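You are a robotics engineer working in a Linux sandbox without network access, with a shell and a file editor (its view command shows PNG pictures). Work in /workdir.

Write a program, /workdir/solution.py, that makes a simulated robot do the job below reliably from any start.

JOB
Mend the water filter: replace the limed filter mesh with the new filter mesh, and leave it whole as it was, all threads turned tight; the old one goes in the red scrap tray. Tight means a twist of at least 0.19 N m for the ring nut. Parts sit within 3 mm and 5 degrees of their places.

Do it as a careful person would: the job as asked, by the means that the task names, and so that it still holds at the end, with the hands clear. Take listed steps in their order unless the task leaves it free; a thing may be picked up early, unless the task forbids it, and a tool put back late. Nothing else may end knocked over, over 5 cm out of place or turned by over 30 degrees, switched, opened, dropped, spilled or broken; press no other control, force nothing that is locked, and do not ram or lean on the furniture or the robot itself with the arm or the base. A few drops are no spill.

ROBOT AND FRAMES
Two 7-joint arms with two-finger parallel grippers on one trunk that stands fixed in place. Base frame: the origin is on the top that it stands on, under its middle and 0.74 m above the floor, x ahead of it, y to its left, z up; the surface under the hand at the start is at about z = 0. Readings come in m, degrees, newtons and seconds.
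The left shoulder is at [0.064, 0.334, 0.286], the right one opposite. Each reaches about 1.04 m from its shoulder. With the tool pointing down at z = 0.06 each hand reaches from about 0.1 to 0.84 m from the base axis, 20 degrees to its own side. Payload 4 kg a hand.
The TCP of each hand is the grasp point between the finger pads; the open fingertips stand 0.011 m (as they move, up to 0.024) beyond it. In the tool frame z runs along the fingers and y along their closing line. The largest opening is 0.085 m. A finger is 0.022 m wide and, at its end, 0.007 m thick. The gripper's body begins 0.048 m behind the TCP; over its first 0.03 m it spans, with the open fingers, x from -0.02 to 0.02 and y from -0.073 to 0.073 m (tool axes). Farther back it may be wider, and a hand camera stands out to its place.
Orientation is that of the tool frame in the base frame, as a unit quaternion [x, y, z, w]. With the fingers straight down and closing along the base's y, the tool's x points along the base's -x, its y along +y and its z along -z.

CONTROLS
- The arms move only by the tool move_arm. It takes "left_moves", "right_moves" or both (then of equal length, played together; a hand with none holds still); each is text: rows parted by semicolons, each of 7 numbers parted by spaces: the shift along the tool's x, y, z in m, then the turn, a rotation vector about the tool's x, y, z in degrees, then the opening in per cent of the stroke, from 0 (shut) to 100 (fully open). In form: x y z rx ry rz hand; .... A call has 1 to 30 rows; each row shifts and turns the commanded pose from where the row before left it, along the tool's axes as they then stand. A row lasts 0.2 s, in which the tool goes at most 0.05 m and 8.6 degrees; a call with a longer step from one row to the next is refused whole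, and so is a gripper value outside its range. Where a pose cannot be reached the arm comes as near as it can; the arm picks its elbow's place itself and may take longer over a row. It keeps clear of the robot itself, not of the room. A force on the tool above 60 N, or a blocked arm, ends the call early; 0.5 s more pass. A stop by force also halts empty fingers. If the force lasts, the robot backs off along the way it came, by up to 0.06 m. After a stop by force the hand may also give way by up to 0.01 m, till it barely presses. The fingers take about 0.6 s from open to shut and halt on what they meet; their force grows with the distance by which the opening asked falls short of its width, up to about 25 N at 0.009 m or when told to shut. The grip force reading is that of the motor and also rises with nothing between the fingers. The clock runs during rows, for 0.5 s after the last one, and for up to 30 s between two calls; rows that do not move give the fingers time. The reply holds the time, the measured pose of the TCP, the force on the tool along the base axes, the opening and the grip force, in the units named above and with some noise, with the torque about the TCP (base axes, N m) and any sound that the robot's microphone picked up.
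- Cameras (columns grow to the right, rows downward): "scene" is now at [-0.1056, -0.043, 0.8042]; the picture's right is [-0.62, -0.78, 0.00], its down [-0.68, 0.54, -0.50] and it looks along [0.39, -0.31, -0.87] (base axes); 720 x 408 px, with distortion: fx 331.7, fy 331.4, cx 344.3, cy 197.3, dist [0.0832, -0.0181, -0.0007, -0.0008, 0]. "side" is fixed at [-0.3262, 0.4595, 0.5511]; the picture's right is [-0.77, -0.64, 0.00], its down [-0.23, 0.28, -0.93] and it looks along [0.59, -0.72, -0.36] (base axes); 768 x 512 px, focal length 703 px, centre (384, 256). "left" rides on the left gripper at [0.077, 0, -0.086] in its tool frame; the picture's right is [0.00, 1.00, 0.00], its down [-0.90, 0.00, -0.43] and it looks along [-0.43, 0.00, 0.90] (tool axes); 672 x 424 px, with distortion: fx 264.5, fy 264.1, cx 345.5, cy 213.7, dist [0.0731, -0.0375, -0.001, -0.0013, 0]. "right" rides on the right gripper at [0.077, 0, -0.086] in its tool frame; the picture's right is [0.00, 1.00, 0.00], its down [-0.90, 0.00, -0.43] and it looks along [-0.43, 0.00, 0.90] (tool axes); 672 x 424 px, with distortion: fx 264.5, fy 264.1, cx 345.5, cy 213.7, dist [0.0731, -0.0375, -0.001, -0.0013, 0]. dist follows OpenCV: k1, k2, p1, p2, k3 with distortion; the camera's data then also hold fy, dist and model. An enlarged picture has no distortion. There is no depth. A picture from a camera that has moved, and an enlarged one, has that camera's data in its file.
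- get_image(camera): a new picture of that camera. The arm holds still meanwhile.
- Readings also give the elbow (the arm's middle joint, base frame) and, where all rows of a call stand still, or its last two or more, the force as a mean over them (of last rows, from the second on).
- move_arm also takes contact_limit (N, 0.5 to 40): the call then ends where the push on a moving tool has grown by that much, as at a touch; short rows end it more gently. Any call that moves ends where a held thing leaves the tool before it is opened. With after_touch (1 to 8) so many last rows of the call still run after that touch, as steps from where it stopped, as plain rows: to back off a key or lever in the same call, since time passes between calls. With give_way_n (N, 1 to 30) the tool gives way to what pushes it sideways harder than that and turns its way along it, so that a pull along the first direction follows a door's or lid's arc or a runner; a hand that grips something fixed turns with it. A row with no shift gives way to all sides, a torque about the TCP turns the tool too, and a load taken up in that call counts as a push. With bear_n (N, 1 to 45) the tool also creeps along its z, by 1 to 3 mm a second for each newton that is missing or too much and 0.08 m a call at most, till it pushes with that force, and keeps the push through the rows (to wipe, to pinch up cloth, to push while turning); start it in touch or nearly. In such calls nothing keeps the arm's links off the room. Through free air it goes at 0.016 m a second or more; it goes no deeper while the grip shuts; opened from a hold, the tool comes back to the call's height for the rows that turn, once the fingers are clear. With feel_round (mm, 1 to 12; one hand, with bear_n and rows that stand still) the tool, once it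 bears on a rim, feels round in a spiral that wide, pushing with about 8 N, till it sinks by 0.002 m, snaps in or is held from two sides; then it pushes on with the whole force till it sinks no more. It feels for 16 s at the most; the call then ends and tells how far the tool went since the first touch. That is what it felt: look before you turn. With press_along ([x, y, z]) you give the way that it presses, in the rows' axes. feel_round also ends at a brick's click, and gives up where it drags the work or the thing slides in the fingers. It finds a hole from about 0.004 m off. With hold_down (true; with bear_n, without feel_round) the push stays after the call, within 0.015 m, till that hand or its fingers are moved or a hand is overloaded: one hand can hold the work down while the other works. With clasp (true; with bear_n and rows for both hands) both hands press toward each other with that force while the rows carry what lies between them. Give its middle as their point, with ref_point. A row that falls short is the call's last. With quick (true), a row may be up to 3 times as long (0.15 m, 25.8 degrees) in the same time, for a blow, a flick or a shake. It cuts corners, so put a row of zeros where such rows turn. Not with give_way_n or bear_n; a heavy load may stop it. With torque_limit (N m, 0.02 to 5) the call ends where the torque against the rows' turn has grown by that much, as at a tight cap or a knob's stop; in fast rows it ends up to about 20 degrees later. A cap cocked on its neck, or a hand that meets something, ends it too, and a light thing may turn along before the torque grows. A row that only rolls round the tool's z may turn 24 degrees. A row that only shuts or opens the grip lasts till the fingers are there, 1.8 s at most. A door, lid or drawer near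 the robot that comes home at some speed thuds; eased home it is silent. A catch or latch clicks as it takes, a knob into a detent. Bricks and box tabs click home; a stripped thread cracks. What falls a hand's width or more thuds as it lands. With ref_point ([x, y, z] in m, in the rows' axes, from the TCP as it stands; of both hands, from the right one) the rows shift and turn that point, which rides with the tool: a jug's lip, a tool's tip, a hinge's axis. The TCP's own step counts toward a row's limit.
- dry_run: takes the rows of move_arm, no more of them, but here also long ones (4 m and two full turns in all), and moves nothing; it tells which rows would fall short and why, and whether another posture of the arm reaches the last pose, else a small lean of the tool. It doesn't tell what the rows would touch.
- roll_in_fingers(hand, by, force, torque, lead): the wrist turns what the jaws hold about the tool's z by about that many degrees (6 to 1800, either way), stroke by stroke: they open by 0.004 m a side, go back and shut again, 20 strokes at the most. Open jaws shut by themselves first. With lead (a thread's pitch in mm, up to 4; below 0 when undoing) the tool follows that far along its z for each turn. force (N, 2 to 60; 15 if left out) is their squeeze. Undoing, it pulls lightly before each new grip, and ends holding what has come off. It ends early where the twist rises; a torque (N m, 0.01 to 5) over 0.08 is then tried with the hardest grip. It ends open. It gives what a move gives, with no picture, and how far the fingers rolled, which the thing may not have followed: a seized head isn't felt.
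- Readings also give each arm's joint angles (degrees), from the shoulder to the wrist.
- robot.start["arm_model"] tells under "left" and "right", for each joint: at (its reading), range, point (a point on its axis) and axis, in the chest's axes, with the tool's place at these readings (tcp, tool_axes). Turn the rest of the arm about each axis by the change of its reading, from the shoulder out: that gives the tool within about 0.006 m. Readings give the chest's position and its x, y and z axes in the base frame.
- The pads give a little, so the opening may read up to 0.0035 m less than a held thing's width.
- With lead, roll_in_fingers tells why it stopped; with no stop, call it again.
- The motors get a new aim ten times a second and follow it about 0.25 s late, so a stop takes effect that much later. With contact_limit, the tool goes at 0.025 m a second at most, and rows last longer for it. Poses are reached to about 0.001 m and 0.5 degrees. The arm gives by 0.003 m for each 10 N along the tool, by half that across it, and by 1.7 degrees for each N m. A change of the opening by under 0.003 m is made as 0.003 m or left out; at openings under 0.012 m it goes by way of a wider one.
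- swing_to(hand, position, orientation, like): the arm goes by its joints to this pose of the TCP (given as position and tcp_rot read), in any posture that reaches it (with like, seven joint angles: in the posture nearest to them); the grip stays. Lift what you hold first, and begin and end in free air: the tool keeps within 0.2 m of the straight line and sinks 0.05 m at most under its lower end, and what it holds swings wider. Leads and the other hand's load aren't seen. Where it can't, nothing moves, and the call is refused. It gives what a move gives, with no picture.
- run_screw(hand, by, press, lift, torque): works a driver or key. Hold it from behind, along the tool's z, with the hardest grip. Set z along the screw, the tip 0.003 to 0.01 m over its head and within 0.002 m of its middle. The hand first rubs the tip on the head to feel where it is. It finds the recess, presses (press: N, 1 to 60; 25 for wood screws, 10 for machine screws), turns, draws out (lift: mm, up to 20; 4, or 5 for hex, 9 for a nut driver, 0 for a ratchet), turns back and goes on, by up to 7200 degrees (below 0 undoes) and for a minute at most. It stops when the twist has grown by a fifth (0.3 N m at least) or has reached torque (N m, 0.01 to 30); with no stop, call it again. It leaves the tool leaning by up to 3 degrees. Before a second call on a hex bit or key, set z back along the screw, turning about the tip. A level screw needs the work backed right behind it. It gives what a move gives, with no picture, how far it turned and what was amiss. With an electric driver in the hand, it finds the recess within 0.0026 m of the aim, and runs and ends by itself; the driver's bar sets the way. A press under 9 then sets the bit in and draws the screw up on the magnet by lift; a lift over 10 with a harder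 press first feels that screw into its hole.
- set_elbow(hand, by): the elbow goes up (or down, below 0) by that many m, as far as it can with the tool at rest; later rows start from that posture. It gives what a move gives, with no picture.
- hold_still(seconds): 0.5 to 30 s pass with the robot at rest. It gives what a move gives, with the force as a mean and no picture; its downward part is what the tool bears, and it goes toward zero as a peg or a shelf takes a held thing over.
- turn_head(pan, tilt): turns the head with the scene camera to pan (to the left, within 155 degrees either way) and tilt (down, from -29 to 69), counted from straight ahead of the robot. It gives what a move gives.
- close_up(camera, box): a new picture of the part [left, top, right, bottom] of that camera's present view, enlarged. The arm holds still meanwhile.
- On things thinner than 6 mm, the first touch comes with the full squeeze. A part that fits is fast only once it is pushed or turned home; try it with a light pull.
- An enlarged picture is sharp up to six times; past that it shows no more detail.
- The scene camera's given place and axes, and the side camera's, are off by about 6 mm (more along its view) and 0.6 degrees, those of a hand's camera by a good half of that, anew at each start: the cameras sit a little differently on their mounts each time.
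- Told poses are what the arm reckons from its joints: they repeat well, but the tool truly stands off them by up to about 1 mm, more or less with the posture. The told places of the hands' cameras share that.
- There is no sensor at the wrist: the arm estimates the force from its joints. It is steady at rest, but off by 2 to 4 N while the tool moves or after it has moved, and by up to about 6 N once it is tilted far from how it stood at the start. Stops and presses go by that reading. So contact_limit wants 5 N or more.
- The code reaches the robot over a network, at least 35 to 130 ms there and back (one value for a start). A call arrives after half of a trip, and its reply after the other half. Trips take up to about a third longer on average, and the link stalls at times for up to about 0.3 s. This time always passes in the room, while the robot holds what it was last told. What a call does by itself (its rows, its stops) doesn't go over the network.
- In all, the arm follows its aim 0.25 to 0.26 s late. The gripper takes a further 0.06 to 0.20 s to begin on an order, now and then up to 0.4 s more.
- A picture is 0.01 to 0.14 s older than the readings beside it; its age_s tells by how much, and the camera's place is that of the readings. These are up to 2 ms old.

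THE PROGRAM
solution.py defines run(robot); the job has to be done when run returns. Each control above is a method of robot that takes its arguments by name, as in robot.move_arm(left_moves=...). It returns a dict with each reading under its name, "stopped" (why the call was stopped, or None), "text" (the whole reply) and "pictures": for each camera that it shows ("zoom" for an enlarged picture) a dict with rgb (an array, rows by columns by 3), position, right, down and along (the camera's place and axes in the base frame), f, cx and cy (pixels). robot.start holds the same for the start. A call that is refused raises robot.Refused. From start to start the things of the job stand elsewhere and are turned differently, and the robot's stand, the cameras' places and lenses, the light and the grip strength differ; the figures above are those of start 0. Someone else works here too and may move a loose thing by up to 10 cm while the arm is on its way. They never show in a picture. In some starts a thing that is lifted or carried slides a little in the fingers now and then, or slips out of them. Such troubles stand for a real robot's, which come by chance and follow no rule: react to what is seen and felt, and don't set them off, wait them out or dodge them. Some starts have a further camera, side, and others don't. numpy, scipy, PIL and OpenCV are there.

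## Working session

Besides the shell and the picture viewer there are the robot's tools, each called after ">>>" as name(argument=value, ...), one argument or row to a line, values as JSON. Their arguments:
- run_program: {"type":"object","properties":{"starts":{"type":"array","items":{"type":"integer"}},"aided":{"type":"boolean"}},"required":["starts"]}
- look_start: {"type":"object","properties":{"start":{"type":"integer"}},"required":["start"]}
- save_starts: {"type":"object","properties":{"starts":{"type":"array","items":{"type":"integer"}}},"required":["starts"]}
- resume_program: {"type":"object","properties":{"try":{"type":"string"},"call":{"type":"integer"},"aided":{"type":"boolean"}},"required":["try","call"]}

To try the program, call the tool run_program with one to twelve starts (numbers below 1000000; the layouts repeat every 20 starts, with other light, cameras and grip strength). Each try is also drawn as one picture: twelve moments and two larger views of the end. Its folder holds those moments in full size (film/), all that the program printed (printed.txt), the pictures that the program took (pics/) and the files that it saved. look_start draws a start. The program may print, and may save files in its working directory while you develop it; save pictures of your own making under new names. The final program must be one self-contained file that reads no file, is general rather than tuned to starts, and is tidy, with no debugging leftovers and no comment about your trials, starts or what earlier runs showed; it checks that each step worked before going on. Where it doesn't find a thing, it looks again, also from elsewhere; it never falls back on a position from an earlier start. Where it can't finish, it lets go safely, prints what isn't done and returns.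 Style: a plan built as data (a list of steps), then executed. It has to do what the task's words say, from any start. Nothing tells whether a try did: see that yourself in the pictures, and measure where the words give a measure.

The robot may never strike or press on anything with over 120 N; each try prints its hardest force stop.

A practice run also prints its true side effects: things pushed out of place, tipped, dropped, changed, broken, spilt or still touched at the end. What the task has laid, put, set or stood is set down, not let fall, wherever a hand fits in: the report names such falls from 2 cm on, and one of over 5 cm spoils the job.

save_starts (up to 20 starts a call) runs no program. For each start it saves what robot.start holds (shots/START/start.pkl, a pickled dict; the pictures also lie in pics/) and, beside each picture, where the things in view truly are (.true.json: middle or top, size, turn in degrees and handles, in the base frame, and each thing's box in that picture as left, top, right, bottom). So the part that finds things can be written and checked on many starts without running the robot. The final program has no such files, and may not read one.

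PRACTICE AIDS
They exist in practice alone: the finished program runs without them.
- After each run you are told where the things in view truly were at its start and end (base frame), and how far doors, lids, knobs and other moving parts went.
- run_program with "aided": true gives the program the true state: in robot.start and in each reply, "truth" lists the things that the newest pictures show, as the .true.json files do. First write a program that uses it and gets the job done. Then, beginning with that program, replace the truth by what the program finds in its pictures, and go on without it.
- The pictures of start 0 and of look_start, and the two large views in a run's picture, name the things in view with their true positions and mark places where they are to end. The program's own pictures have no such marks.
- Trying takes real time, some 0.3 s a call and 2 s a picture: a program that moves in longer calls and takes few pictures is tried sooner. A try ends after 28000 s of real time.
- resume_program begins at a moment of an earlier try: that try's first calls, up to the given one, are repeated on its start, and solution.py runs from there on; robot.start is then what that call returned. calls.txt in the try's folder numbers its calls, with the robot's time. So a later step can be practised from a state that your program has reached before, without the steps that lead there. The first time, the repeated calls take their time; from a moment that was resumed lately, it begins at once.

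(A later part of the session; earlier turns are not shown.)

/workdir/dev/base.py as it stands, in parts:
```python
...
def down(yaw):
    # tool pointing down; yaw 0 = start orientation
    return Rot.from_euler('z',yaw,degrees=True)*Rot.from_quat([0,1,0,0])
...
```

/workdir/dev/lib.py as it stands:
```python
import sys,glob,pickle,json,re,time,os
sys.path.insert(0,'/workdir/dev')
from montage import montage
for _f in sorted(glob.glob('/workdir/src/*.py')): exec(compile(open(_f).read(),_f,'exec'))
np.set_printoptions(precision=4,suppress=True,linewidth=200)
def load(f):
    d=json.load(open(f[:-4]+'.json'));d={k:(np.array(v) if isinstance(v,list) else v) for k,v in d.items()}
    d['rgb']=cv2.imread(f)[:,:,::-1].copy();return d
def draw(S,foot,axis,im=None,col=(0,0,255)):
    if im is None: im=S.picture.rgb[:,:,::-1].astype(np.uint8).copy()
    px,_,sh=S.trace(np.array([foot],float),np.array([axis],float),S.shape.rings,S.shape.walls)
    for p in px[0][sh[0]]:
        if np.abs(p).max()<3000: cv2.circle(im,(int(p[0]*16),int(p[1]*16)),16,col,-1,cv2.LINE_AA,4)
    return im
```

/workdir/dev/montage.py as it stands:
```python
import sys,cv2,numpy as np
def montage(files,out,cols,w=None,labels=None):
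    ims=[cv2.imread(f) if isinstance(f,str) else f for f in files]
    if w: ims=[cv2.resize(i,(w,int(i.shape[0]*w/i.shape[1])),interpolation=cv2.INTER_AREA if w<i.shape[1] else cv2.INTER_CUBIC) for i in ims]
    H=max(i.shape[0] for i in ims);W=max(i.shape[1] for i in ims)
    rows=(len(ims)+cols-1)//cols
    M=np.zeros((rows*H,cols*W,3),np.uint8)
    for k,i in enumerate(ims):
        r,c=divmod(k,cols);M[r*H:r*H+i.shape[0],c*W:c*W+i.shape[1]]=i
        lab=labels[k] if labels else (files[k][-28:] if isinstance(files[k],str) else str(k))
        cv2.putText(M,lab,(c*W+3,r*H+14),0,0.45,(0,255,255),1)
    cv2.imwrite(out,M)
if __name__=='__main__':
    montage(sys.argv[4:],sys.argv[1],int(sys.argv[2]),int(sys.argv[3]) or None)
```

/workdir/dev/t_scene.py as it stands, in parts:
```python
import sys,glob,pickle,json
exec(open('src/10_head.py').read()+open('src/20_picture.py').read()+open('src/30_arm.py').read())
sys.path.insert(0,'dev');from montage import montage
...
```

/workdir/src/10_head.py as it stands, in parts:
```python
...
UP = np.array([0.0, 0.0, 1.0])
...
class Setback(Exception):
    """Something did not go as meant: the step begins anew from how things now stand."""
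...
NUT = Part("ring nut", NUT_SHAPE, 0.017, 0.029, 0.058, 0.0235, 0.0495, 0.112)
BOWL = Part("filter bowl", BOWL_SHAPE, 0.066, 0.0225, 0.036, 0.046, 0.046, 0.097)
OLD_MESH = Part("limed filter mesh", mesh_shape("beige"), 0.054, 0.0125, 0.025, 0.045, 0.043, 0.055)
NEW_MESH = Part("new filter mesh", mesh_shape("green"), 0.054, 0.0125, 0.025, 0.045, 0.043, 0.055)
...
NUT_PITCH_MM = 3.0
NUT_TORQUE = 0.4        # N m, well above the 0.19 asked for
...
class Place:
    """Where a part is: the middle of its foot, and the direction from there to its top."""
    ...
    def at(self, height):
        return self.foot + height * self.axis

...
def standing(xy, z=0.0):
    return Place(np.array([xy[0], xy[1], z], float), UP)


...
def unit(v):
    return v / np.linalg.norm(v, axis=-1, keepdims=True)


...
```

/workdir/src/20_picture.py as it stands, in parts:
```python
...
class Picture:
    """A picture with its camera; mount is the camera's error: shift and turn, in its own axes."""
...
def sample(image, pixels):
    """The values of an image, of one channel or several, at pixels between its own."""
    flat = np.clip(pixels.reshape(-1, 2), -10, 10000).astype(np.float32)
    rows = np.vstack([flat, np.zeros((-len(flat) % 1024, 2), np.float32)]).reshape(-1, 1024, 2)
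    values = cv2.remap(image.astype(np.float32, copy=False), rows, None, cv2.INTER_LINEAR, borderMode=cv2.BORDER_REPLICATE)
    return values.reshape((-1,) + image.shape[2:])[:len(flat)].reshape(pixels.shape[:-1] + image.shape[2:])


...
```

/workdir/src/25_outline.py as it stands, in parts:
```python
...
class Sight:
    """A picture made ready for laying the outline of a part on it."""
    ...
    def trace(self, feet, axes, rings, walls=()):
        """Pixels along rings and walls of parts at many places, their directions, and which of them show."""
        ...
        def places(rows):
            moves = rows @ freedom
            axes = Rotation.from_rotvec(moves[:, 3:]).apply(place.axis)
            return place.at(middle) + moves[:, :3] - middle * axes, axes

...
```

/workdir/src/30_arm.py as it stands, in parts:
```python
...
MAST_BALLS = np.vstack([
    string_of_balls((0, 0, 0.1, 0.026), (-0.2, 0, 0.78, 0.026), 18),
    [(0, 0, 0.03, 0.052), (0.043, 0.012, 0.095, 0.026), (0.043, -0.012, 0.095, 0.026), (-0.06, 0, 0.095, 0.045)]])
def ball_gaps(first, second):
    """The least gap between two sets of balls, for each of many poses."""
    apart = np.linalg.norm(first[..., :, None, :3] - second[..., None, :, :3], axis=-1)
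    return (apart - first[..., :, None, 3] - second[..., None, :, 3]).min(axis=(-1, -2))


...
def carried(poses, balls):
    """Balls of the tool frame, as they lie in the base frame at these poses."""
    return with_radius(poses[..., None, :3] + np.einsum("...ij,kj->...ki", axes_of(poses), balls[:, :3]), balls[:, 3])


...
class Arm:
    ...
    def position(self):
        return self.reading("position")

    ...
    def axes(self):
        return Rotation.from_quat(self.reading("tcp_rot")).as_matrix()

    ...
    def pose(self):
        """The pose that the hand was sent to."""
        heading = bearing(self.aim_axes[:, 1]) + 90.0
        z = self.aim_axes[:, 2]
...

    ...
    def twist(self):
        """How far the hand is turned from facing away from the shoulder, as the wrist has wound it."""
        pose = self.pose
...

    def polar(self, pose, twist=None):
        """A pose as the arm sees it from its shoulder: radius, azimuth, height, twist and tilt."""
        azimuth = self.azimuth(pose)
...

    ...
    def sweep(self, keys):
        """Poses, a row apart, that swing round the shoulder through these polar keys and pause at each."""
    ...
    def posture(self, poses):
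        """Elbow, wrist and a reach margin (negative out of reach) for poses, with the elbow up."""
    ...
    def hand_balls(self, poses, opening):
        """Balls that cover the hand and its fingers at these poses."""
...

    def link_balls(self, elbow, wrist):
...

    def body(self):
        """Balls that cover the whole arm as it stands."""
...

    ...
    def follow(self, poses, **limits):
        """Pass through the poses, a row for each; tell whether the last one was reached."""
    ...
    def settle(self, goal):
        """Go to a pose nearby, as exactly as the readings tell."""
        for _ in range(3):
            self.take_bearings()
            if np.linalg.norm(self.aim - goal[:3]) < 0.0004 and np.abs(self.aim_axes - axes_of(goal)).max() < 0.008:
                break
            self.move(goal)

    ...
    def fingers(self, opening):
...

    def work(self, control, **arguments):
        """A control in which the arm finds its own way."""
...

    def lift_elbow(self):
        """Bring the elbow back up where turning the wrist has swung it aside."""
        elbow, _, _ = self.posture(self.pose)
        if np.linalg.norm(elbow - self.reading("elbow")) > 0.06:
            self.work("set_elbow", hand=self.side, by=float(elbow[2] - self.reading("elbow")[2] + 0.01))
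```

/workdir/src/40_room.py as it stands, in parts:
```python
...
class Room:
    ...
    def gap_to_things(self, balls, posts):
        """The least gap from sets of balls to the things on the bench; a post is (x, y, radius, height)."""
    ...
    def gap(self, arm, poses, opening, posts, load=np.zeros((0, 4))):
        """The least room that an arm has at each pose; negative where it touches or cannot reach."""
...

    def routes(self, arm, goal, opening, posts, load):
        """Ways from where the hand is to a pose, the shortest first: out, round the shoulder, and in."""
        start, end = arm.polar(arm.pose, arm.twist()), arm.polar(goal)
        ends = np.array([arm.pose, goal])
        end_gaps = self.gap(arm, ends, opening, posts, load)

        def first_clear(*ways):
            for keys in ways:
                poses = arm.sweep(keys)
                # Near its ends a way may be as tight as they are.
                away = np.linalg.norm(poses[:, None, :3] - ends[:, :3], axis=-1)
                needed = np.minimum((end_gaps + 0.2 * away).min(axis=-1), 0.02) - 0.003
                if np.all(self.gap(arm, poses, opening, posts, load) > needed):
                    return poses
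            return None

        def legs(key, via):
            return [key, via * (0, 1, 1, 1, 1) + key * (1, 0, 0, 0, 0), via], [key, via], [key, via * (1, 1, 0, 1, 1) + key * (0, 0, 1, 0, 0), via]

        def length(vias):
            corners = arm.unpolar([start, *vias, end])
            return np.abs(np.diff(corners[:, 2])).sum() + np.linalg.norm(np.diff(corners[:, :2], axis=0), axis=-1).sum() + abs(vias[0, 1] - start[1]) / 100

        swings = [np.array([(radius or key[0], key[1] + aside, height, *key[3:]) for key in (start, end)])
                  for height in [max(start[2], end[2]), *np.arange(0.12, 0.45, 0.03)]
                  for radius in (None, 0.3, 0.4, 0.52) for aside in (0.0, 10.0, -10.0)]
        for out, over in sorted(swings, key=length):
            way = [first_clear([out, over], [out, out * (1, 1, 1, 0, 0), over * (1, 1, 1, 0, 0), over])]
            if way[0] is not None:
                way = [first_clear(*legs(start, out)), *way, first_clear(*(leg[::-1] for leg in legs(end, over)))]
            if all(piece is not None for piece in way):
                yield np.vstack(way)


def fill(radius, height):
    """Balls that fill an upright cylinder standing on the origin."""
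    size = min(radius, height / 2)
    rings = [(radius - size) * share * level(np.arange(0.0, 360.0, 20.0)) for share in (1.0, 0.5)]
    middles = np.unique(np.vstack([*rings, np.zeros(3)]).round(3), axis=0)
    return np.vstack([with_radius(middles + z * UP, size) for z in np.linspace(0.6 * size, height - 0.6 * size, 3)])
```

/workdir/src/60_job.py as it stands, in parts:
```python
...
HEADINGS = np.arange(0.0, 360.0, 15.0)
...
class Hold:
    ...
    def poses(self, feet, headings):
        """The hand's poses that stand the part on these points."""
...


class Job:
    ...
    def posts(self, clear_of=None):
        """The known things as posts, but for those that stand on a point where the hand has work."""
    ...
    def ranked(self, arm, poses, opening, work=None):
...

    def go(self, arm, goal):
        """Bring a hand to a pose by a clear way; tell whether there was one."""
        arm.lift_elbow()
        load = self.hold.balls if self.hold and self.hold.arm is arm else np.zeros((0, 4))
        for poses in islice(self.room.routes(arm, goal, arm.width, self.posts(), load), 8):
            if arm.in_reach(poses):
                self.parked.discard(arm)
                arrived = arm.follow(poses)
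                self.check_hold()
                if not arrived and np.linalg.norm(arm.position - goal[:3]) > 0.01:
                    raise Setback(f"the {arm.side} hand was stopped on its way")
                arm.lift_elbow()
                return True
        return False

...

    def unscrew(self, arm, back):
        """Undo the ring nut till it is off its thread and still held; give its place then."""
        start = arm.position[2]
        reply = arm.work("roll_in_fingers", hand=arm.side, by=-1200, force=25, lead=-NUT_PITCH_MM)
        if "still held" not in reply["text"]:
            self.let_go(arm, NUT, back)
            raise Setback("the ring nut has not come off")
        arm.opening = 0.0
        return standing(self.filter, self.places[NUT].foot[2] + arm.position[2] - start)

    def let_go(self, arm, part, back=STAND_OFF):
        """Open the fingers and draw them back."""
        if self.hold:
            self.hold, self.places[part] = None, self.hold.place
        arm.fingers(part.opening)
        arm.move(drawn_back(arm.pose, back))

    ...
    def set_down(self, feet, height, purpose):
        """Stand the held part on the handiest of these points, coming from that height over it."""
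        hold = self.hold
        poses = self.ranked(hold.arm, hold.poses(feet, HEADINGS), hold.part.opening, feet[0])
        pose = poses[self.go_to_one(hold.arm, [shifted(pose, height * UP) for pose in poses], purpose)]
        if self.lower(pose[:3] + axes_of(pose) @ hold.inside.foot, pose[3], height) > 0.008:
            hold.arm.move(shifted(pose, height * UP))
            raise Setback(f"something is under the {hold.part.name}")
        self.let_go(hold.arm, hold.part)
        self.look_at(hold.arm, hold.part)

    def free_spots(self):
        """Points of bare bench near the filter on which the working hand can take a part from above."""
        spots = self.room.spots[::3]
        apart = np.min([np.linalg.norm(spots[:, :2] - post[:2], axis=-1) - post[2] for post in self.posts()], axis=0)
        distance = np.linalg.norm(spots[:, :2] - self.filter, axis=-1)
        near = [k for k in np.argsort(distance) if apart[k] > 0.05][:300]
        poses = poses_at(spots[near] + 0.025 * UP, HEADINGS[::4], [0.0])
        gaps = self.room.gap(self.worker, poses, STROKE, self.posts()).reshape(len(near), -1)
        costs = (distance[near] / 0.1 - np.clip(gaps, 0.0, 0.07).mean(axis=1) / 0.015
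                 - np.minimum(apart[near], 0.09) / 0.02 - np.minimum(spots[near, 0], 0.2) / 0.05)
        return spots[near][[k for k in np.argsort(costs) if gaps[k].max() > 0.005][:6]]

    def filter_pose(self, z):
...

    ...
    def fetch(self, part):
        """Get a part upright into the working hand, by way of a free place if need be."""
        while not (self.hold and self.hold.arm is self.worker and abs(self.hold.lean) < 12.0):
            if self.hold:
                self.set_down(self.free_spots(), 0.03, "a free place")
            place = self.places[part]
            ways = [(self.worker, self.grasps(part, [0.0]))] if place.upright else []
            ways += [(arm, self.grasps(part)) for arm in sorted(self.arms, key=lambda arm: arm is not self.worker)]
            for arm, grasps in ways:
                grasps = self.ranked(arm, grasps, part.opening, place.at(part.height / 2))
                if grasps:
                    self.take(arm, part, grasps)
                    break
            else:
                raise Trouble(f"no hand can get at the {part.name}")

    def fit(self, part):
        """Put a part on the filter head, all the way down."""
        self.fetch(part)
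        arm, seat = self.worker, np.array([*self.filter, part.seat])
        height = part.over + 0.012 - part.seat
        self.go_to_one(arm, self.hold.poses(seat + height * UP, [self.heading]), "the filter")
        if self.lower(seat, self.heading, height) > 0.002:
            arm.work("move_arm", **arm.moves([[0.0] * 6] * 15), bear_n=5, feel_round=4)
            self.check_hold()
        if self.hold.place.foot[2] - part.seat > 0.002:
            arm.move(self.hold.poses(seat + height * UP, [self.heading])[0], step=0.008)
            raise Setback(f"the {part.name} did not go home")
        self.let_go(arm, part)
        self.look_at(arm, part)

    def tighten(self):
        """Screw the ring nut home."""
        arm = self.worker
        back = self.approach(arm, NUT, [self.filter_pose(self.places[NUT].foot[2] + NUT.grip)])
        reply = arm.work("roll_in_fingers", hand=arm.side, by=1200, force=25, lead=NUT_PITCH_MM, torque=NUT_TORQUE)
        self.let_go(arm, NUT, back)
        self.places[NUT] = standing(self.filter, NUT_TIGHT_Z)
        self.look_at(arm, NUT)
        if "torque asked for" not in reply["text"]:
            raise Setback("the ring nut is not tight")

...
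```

View /workdir/runs/013_start1/film.png

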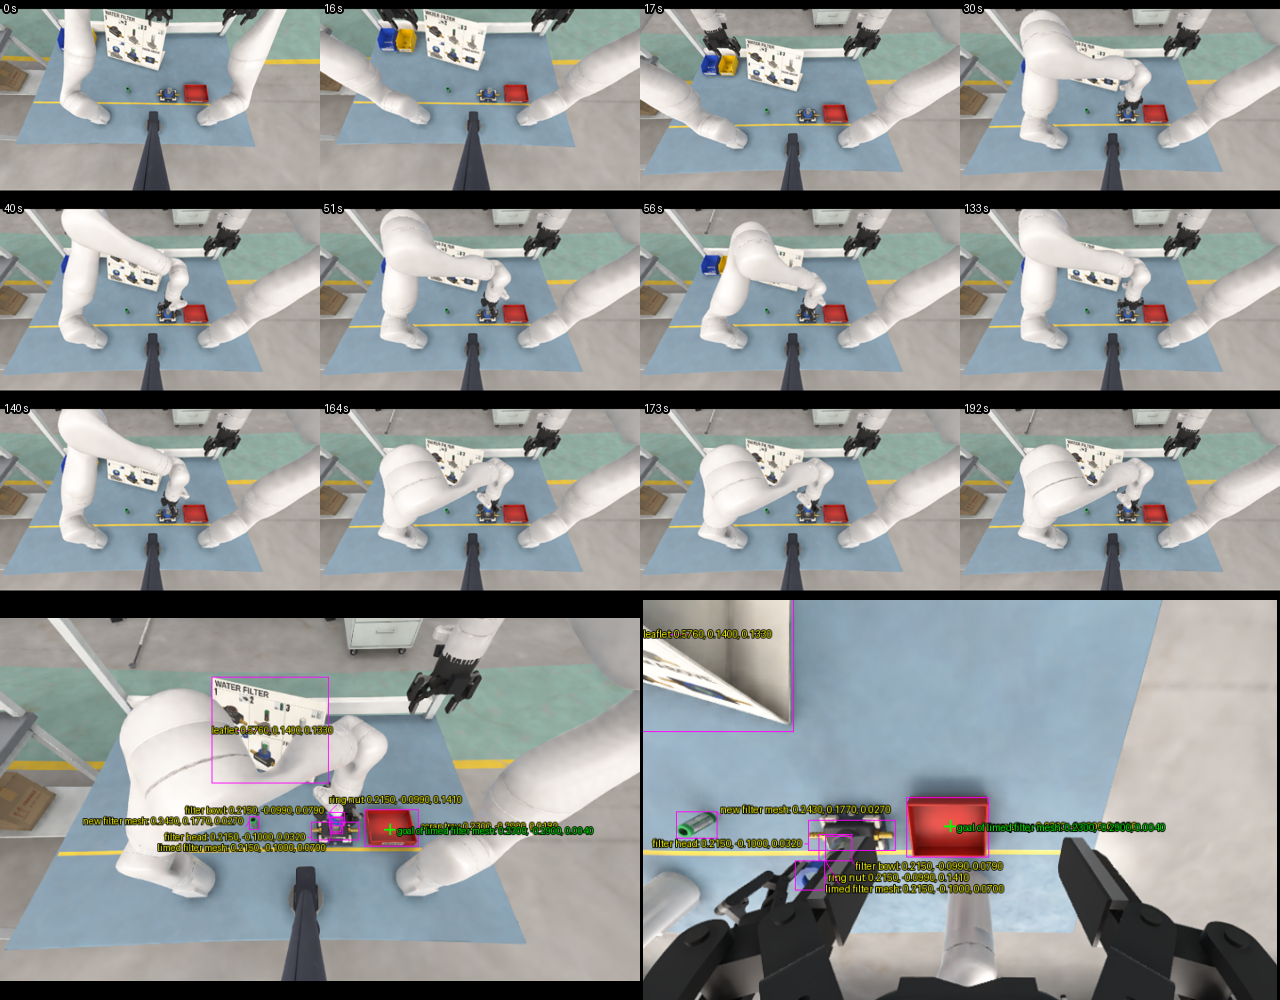

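```bash
cd /workdir && python3 dev/fake.py 12 | tail -12; cat > dev/dbg.py <<'E'
def parts(room,arm,poses,opening,posts,load=np.zeros((0,4))):
    elbow, wrist, reach = arm.posture(poses)
    u,f = arm.link_balls(elbow, wrist);hand = arm.hand_balls(poses, opening)
    hand = np.concatenate([hand, carried(poses, load)], -2);whole = np.concatenate([hand, u, f], -2)
    oth=np.vstack([o.body() for o in room.arms if o is not arm])
    return dict(reach=3*reach,map=room.gap_to_things(whole,[]),posts=room.gap_to_things(whole,posts),mast=ball_gaps(whole,MAST_BALLS),other=ball_gaps(whole,oth),col=ball_gaps(hand,arm.column),up=ball_gaps(hand,u))
E
cat >> dev/fake.py <<'E'
if V and job.hold:
    exec(open('dev/dbg.py').read());a=job.hold.arm
    print(a.pose,parts(job.room,a,a.pose[None],a.width,job.posts(),job.hold.balls))
    g=job.hold.poses(np.array([*job.filter,.067]),[job.heading]);print(g,parts(job.room,a,g,a.width,job.posts(),job.hold.balls))
E
python3 dev/fake.py 12 | tail -2
```

```text
    left [  0.34  -0.19   0.08 300.     0.  ] True 17 0.0
put the limed mesh in the scrap tray
    left [  0.18  -0.07   0.15 240.    25.  ] True 17 0.0
    left [  0.18  -0.29   0.1  255.    25.  ] True 20 0.0
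fit the new mesh
    left [  0.18   0.17   0.11 300.   -15.  ] True 23 0.0
    left [  0.47  -0.22   0.08  30.   -15.  ] True 51 0.5
    left [  0.46  -0.21   0.11 315.    15.  ] True 38 0.3
    left [  0.5   -0.22   0.07 315.    15.  ] True 8 0.0
    left [  0.5   -0.22   0.12 315.     0.  ] True 9 0.0
    left [  0.16  -0.1    0.11 -78.44  -0.  ] False 0 0.8
runs/011_start12/survey.pkl left 637 3.1 [[0.21, 0.07], [0.34, -0.19], ('fit the new mesh', 'the left hand finds no way to the filter')]
[  0.5    -0.22    0.095 -45.      0.   ] {'reach': array([0.0383]), 'map': array([0.0637]), 'posts': array([0.0637]), 'mast': array([0.2275]), 'other': array([0.0173]), 'col': array([0.5654]), 'up': array([0.2044])}
[[  0.165   -0.1      0.112  -78.4427  -0.    ]] {'reach': array([0.2396]), 'map': array([0.1196]), 'posts': array([0.007]), 'mast': array([0.0858]), 'other': array([0.0995]), 'col': array([0.3047]), 'up': array([0.1956])}
```

```bash
cd /workdir && python3 - <<'E'
s=open('src/40_room.py').read()
i=s.index('    def routes(');j=s.index('def fill(radius')
s=s[:i]+'''    def routes(self, arm, goal, opening, posts, load):
        """Ways from where the hand is to a pose, the plain ones first: up, round the shoulder, and down."""
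        start, end = arm.polar(arm.pose, arm.twist()), arm.polar(goal)
        ends = np.array([arm.pose, goal])
        end_gaps = self.gap(arm, ends, opening, posts, load)

        def clear(*keys):
            poses = arm.sweep(keys)
            # Near its ends a way may be as tight as they are.
            away = np.linalg.norm(poses[:, None, :3] - ends[:, :3], axis=-1)
            needed = np.minimum((end_gaps + 0.1 * away).min(axis=-1), 0.02) - 0.003
            return np.all(self.gap(arm, poses, opening, posts, load) > needed)

        for height in max(start[2], end[2]) + np.arange(0.0, 0.13, 0.03):
            keys = [start, *(np.array([start, end]) * (1, 1, 0, 1, 1) + (0, 0, height, 0, 0)), end]
            if clear(*keys):
                yield arm.sweep(keys)
        leeway = np.array([0.2, 25.0, 0.0, 60.0, 20.0])
        low, high = np.minimum(start, end) - leeway, np.maximum(start, end) + leeway
        high[2] = 0.42
        for keys in grown_ways(start, end, low, high, clear):
            yield arm.sweep(keys)


def grown_ways(start, end, low, high, clear):
    """Chains of polar keys between two of them, found by growing a tree from each toward random keys."""
    random = np.random.default_rng(0)
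    metres = np.array([1.0, 0.008, 1.0, 0.0015, 0.004])

    def nearest(tree, key):
        lengths = np.linalg.norm(([chain[-1] for chain in tree] - key) * metres, axis=-1)
        return tree[lengths.argmin()], lengths.min()

    trees = [[start]], [[end]]
    for turn in range(3000):
        tree, facing = trees[turn % 2], trees[1 - turn % 2]
        target = random.uniform(low, high)
        chain, length = nearest(tree, target)
        key = chain[-1] + (target - chain[-1]) * min(1.0, random.uniform(0.02, 0.15) / length)
        if not clear(chain[-1], key):
            continue
        tree.append(chain + [key])
        other, _ = nearest(facing, key)
        if clear(key, other[-1]):
            keys = (tree[-1] + other[::-1])[::1 - 2 * (turn % 2)]
            short = [0]
            while short[-1] < len(keys) - 1:
                short.append(next((k for k in range(len(keys) - 1, short[-1] + 1, -1) if clear(keys[short[-1]], keys[k])), short[-1] + 1))
            yield [keys[k] for k in short]
            trees = [[start]], [[end]]


'''+s[j:]
open('src/40_room.py','w').write(s)

s=open('src/60_job.py').read()
s=s.replace("np.minimum(apart[near], 0.09) / 0.02 - np.minimum(spots[near, 0], 0.2) / 0.05)","np.minimum(apart[near], 0.08) / 0.02 - np.minimum(spots[near, 0], 0.2) / 0.08)")
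s=s.replace('''        poses = self.ranked(hold.arm, hold.poses(feet, HEADINGS), hold.part.opening, feet[0])
''','''        poses = [pose for foot in feet for pose in self.ranked(hold.arm, hold.poses(foot, HEADINGS), hold.part.opening, foot)[:2]]
''')
s=s.replace('''    def unscrew(self, arm, back):
        """Undo the ring nut till it is off its thread and still held; give its place then."""
        start = arm.position[2]
        reply = arm.work("roll_in_fingers", hand=arm.side, by=-1200, force=25, lead=-NUT_PITCH_MM)
        if "still held" not in reply["text"]:
            self.let_go(arm, NUT, back)
            raise Setback("the ring nut has not come off")
        arm.opening = 0.0
        return standing(self.filter, self.places[NUT].foot[2] + arm.position[2] - start)
''','''    def unscrew(self, arm, back):
        """Undo the ring nut till it is off its thread and still held; give its place then."""
        for _ in range(4):
            start = arm.position[2]
            reply = arm.work("roll_in_fingers", hand=arm.side, by=-600, force=25, lead=-NUT_PITCH_MM)
            if "still held" in reply["text"]:
                arm.opening = 0.0
                return standing(self.filter, arm.position[2] - NUT.grip)
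            self.places[NUT].foot[2] = min(self.places[NUT].foot[2] + arm.position[2] - start, NUT.seat)
            arm.fingers(NUT.opening)
            arm.unwind()
            arm.settle(self.filter_pose(self.places[NUT].foot[2] + NUT.grip))
        self.let_go(arm, NUT, back)
        raise Setback("the ring nut has not come off")
''')
s=s.replace('''        arm.lift_elbow()
        load = self.hold.balls''','''        if abs(arm.twist()) > 150.0:
            arm.unwind()
        arm.lift_elbow()
        load = self.hold.balls''')
s=s.replace('''        reply = arm.work("roll_in_fingers", hand=arm.side, by=1200, force=25, lead=NUT_PITCH_MM, torque=NUT_TORQUE)
''','''        for _ in range(3):
            reply = arm.work("roll_in_fingers", hand=arm.side, by=600, force=25, lead=NUT_PITCH_MM, torque=NUT_TORQUE)
            if reply["stopped"]:
                break
''')
s=s.replace("abs(self.hold.lean) < 12.0","abs(self.hold.lean) < 20.0")
s=s.replace("bear_n=5, feel_round=4)","bear_n=5, feel_round=4, press_along=list(-arm.axes[2]))")
open('src/60_job.py','w').write(s)
s=open('src/30_arm.py').read()
s=s.replace('''    def lift_elbow(self):''','''    def unwind(self):
        """Turn the hand, where it is, till it faces away from the shoulder."""
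        now = self.polar(self.pose, self.twist())
        self.follow(self.sweep([now, now * (1, 1, 1, 0, 1)]))
        self.lift_elbow()

    def lift_elbow(self):''')
open('src/30_arm.py','w').write(s)
E
python3 dev/fake.py
cat > dev/t2.py <<'E'
exec(open('dev/lib.py').read())
PARTS={p.name:p for p in(NUT,BOWL,OLD_MESH,NEW_MESH)}
L=pickle.load(open(sys.argv[1]+'/log.pkl','rb'));ims=[];labs=[]
for e in L:
    if e['cam']=='scene' or e['tag'].startswith('wide'): continue
    name='ring nut' if e['tag']=='calib' else e['tag'].split(' ',1)[1]
    T={t['name']:t for t in e['truth']};p=PARTS[name];c=np.array(T[name]['centre'])
    P=Picture(e['pic']);S=Sight(P,p.shape);pl,m=S.fit(Place(c-p.height/2*UP,UP),.004)
    d=(pl.at(p.height/2)-c)@P.axes
    print(e['n'],e['tag'],c,'cam',(d*1e3).round(1),'at',((c-P.origin)@P.axes*1e3).round(),round(m,2))
    ims.append(draw(S,pl.foot,pl.axis));labs.append(f"{e['n']} {e['tag']}")
montage(ims,'view/a.png',5,384,labs)
E
python3 dev/t2.py runs/013_start4
```

```text
runs/010_start10/survey.pkl right 773 1.5 [[0.48, -0.04], [0.53, 0.08]]
runs/010_start3/survey.pkl left 721 0.9 [[0.4, -0.16], [0.32, 0.0]]
runs/011_start0/survey.pkl left 678 1.0 [[0.25, -0.02], [0.24, 0.1]]
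runs/011_start12/survey.pkl left 665 0.9 [[0.19, 0.07], [0.32, -0.19]]
runs/011_start14/survey.pkl left 646 1.0 [[0.26, 0.12], [0.38, -0.14]]
runs/011_start15/survey.pkl left 679 1.0 [[0.28, -0.07], [0.34, -0.19]]
runs/011_start18/survey.pkl left 786 1.5 [[0.27, 0.12], [0.38, -0.14]]
runs/011_start19/survey.pkl left 754 1.3 [[0.29, 0.02], [0.38, -0.17]]
runs/011_start2/survey.pkl left 670 1.0 [[0.34, -0.07], [0.22, -0.02]]
runs/011_start4/survey.pkl left 675 1.1 [[0.23, -0.03], [0.32, -0.24]]
runs/011_start6/survey.pkl left 680 1.3 [[0.27, -0.07], [0.36, -0.18]]
runs/011_start8/survey.pkl left 670 1.1 [[0.22, 0.07], [0.33, -0.18]]
10 calib [ 0.165 -0.2    0.052] cam [-1.8  0.8  1.2] at [ -2. -42. 261.] 0.52
13 calib [ 0.165 -0.2    0.052] cam [-1.5  0.   0.3] at [  0.  -6. 190.] 0.43
16 calib [ 0.165 -0.2    0.052] cam [-1.5  1.1 -1.9] at [  0. -31. 244.] 0.54
20 calib [ 0.165 -0.2    0.052] cam [-1.1  1.1  0.8] at [ -1.  -6. 190.] 0.46
24 calib [ 0.165 -0.2    0.052] cam [-1.6  1.2 -0.5] at [  0.  -7. 190.] 0.49
28 look ring nut [ 0.165 -0.2    0.052] cam [-1.9  1.  -1.2] at [  0.  -4. 187.] 0.48
40 look ring nut [ 0.165 -0.2    0.057] cam [-1.7  1.3 -0.3] at [  0.  -2. 183.] 0.52
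51 hand ring nut [ 0.249 -0.011  0.035] cam [-2.2  1.4  0.7] at [  1.  24. 127.] 0.71
58 look ring nut [ 0.249 -0.01   0.009] cam [-2.1  0.6  0.6] at [  1.  -5. 190.] 0.65
64 look filter bowl [ 0.165 -0.199  0.079] cam [  1.  -10.5  14.1] at [ -0.  -3. 186.] 0.43
73 hand filter bowl [0.249 0.11  0.062] cam [-1.5  0.   4.1] at [  0.  28. 123.] 0.56
80 look filter bowl [0.25  0.11  0.033] cam [-1.5 -0.9  4. ] at [  1.  -2. 187.] 0.68
85 look limed filter mesh [ 0.164 -0.199  0.07 ] cam [-2.2  0.1  1.7] at [  1.   3. 193.] 0.72
94 hand limed filter mesh [ 0.198 -0.374  0.086] cam [-2.1  1.   4.6] at [  1.  33. 129.] 0.63
98 look limed filter mesh [ 0.199 -0.374  0.031] cam [-1.7  1.8  2.8] at [  0.   4. 193.] 0.77
103 look new filter mesh [ 0.095 -0.095  0.027] cam [-1.4  1.2  5.1] at [  4.  -1. 192.] 0.81
113 hand new filter mesh [ 0.165 -0.2    0.094] cam [-1.9  1.1  2.4] at [  1.  26. 127.] 0.69
121 look new filter mesh [ 0.164 -0.2    0.07 ] cam [-2.1  1.   4. ] at [  1.  -4. 191.] 0.77
125 look filter bowl [0.25  0.11  0.033] cam [-1.4 -0.4  4.9] at [  1.  -4. 186.] 0.68
135 hand filter bowl [ 0.166 -0.201  0.141] cam [-1.6 -0.1  3.8] at [  0.  26. 123.] 0.47
140 look filter bowl [ 0.165 -0.2    0.079] cam [ -3.1 -10.7  13.9] at [  0.  -5. 186.] 0.42
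144 look ring nut [ 0.249 -0.01   0.009] cam [-2.4  0.5  0.5] at [  1.  -4. 187.] 0.66
151 hand ring nut [ 0.164 -0.2    0.132] cam [-2.2  1.   1.2] at [  1.  26. 124.] 0.64
158 look ring nut [ 0.165 -0.2    0.058] cam [-2.1  0.7  0.7] at [  1.  -4. 187.] 0.52
162 look ring nut [ 0.165 -0.2    0.058] cam [-2.   0.8  1.2] at [  0.  -4. 187.] 0.53
170 look ring nut [ 0.165 -0.2    0.052] cam [-0.4  1.   0.8] at [ -1.  -4. 189.] 0.49
```

View /workdir/view/a.png

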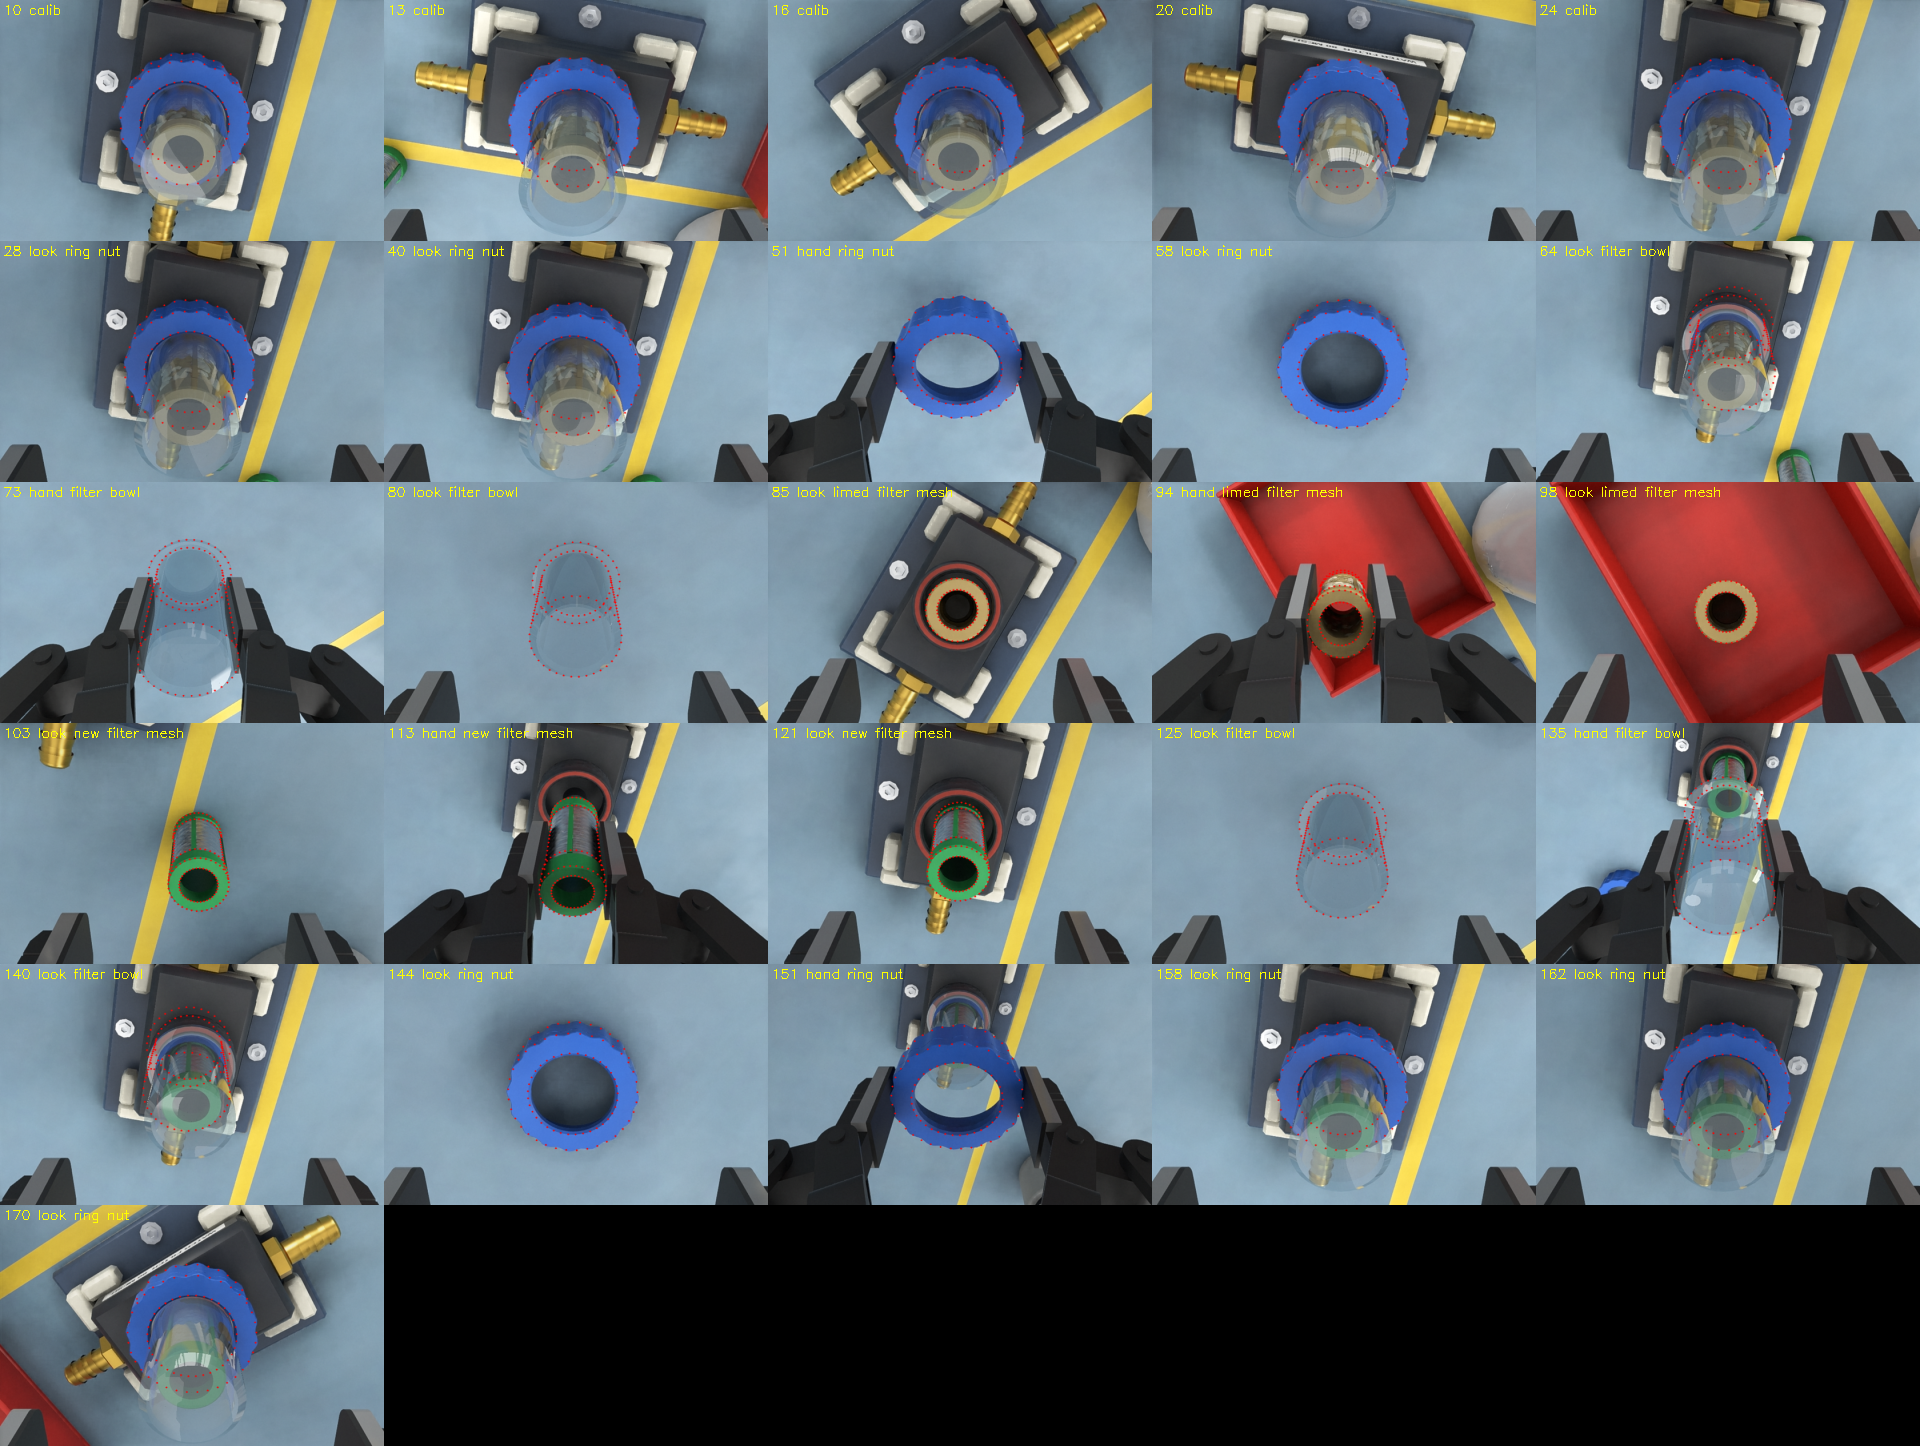

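```bash
cd /workdir && cat > dev/t3.py <<'E'
exec(open('dev/lib.py').read())
PARTS={p.name:p for p in(NUT,BOWL,OLD_MESH,NEW_MESH)}
L={e['n']:e for e in pickle.load(open('runs/013_start4/log.pkl','rb'))}
mount=np.array([.0019,-.001,-.001,0,0,0])
def rmap(ns,name,rs,hs,outer):
    acc=0
    for n in ns:
        e=L[n];p=PARTS[name];c=np.array({t['name']:t for t in e['truth']}[name]['centre'])
        P=Picture(e['pic'],mount);S=Sight(P,p.shape);pl=Place(c-p.height/2*UP,UP)
        if not(name=='filter bowl' and n in(64,140)): pl,m=S.fit(pl,.001,shifts=np.eye(3)[:2])
        F=cv2.GaussianBlur(S.edges,(0,0),.8)*2
        rings=[(r,h,0 if outer else 1,1) for h in hs for r in rs]
        px,on,sh=S.trace(pl.foot[None],UP[None],rings)
        nr=-(unit(on)@[1,1j])**2;f=sample(F,px);a=np.tanh(f[...,0]*nr.real+f[...,1]*nr.imag)
        acc=acc+((a*sh).reshape(len(hs),len(rs),-1).sum(-1)/sh.reshape(len(hs),len(rs),-1).sum(-1))/len(ns)
    mx=(acc==ndimage.maximum_filter(acc,5))&(acc>.3)
    print(name,ns,sorted([(round(acc[i,j],2),round(rs[j]*1e3,1),round(hs[i]*1e3,1)) for i,j in np.argwhere(mx)],reverse=True)[:12])
    return cv2.resize(cv2.applyColorMap(np.clip(acc*300,0,255).astype(np.uint8),cv2.COLORMAP_JET)[::-1],(450,900),interpolation=0)
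rs=np.arange(.006,.031,.0001);hs=np.arange(-.002,.069,.0002)
np.set_printoptions(legacy='1.25')
montage([rmap((80,125,73),'filter bowl',rs,hs,0),rmap((64,140),'filter bowl',rs,hs,0),rmap((103,121,113),'new filter mesh',rs,hs,0),rmap((51,58,144,151),'ring nut',rs,hs,0)],'view/a.png',4)
rmap((85,121),'limed filter mesh',rs,hs,0) if 0 else 0
rmap((103,113),'new filter mesh',rs,hs,1);rmap((85,98),'limed filter mesh',rs,hs,0)
ims=[cv2.resize(L[n]['pic']['rgb'][60:400,190:490,::-1],None,fx=2,fy=2,interpolation=cv2.INTER_CUBIC) for n in(80,140,121)]
montage(ims,'view/b.png',3)
E
python3 dev/t3.py
```

```text
filter bowl (80, 125, 73) [(0.47, 17.9, 63.2), (0.43, 15.0, 66.0), (0.42, 22.4, 8.8), (0.42, 17.9, 9.0), (0.41, 22.4, 6.0), (0.41, 14.4, 62.0), (0.4, 17.0, 6.0), (0.37, 22.0, 7.0), (0.35, 22.9, 7.8), (0.34, 14.5, -0.2), (0.31, 14.7, 1.6)]
filter bowl (64, 140) [(0.32, 17.8, 6.8), (0.32, 17.5, 5.8), (0.31, 22.7, 7.8)]
new filter mesh (103, 121, 113) [(0.68, 7.7, 54.2), (0.54, 12.5, 53.4), (0.5, 11.9, 54.4), (0.33, 12.6, 1.2), (0.32, 12.3, 46.4), (0.3, 7.1, 52.8)]
ring nut (51, 58, 144, 151) [(0.58, 19.4, 17.2), (0.58, 18.5, 15.8), (0.45, 17.9, 14.0), (0.44, 18.5, 13.0), (0.32, 28.4, 16.8)]
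new filter mesh (103, 113) [(0.72, 7.7, 54.4), (0.61, 11.5, 8.4), (0.58, 12.4, 47.0), (0.57, 12.3, 0.2), (0.56, 12.1, -0.4), (0.52, 12.0, 54.6), (0.49, 12.7, 54.2), (0.46, 12.7, 8.0), (0.42, 11.1, 52.4), (0.4, 11.3, 44.0), (0.35, 11.3, 51.0), (0.34, 13.2, 11.4)]
limed filter mesh (85, 98) [(0.71, 12.6, 54.0), (0.71, 12.5, 55.0), (0.7, 12.7, 52.6), (0.69, 12.4, 56.2), (0.68, 7.5, 56.4), (0.68, 7.4, 58.0), (0.67, 12.3, 57.6), (0.66, 7.6, 54.8), (0.56, 8.4, -2.0), (0.56, 8.3, 0.0), (0.56, 8.2, 1.8), (0.55, 8.1, 4.0)]
```

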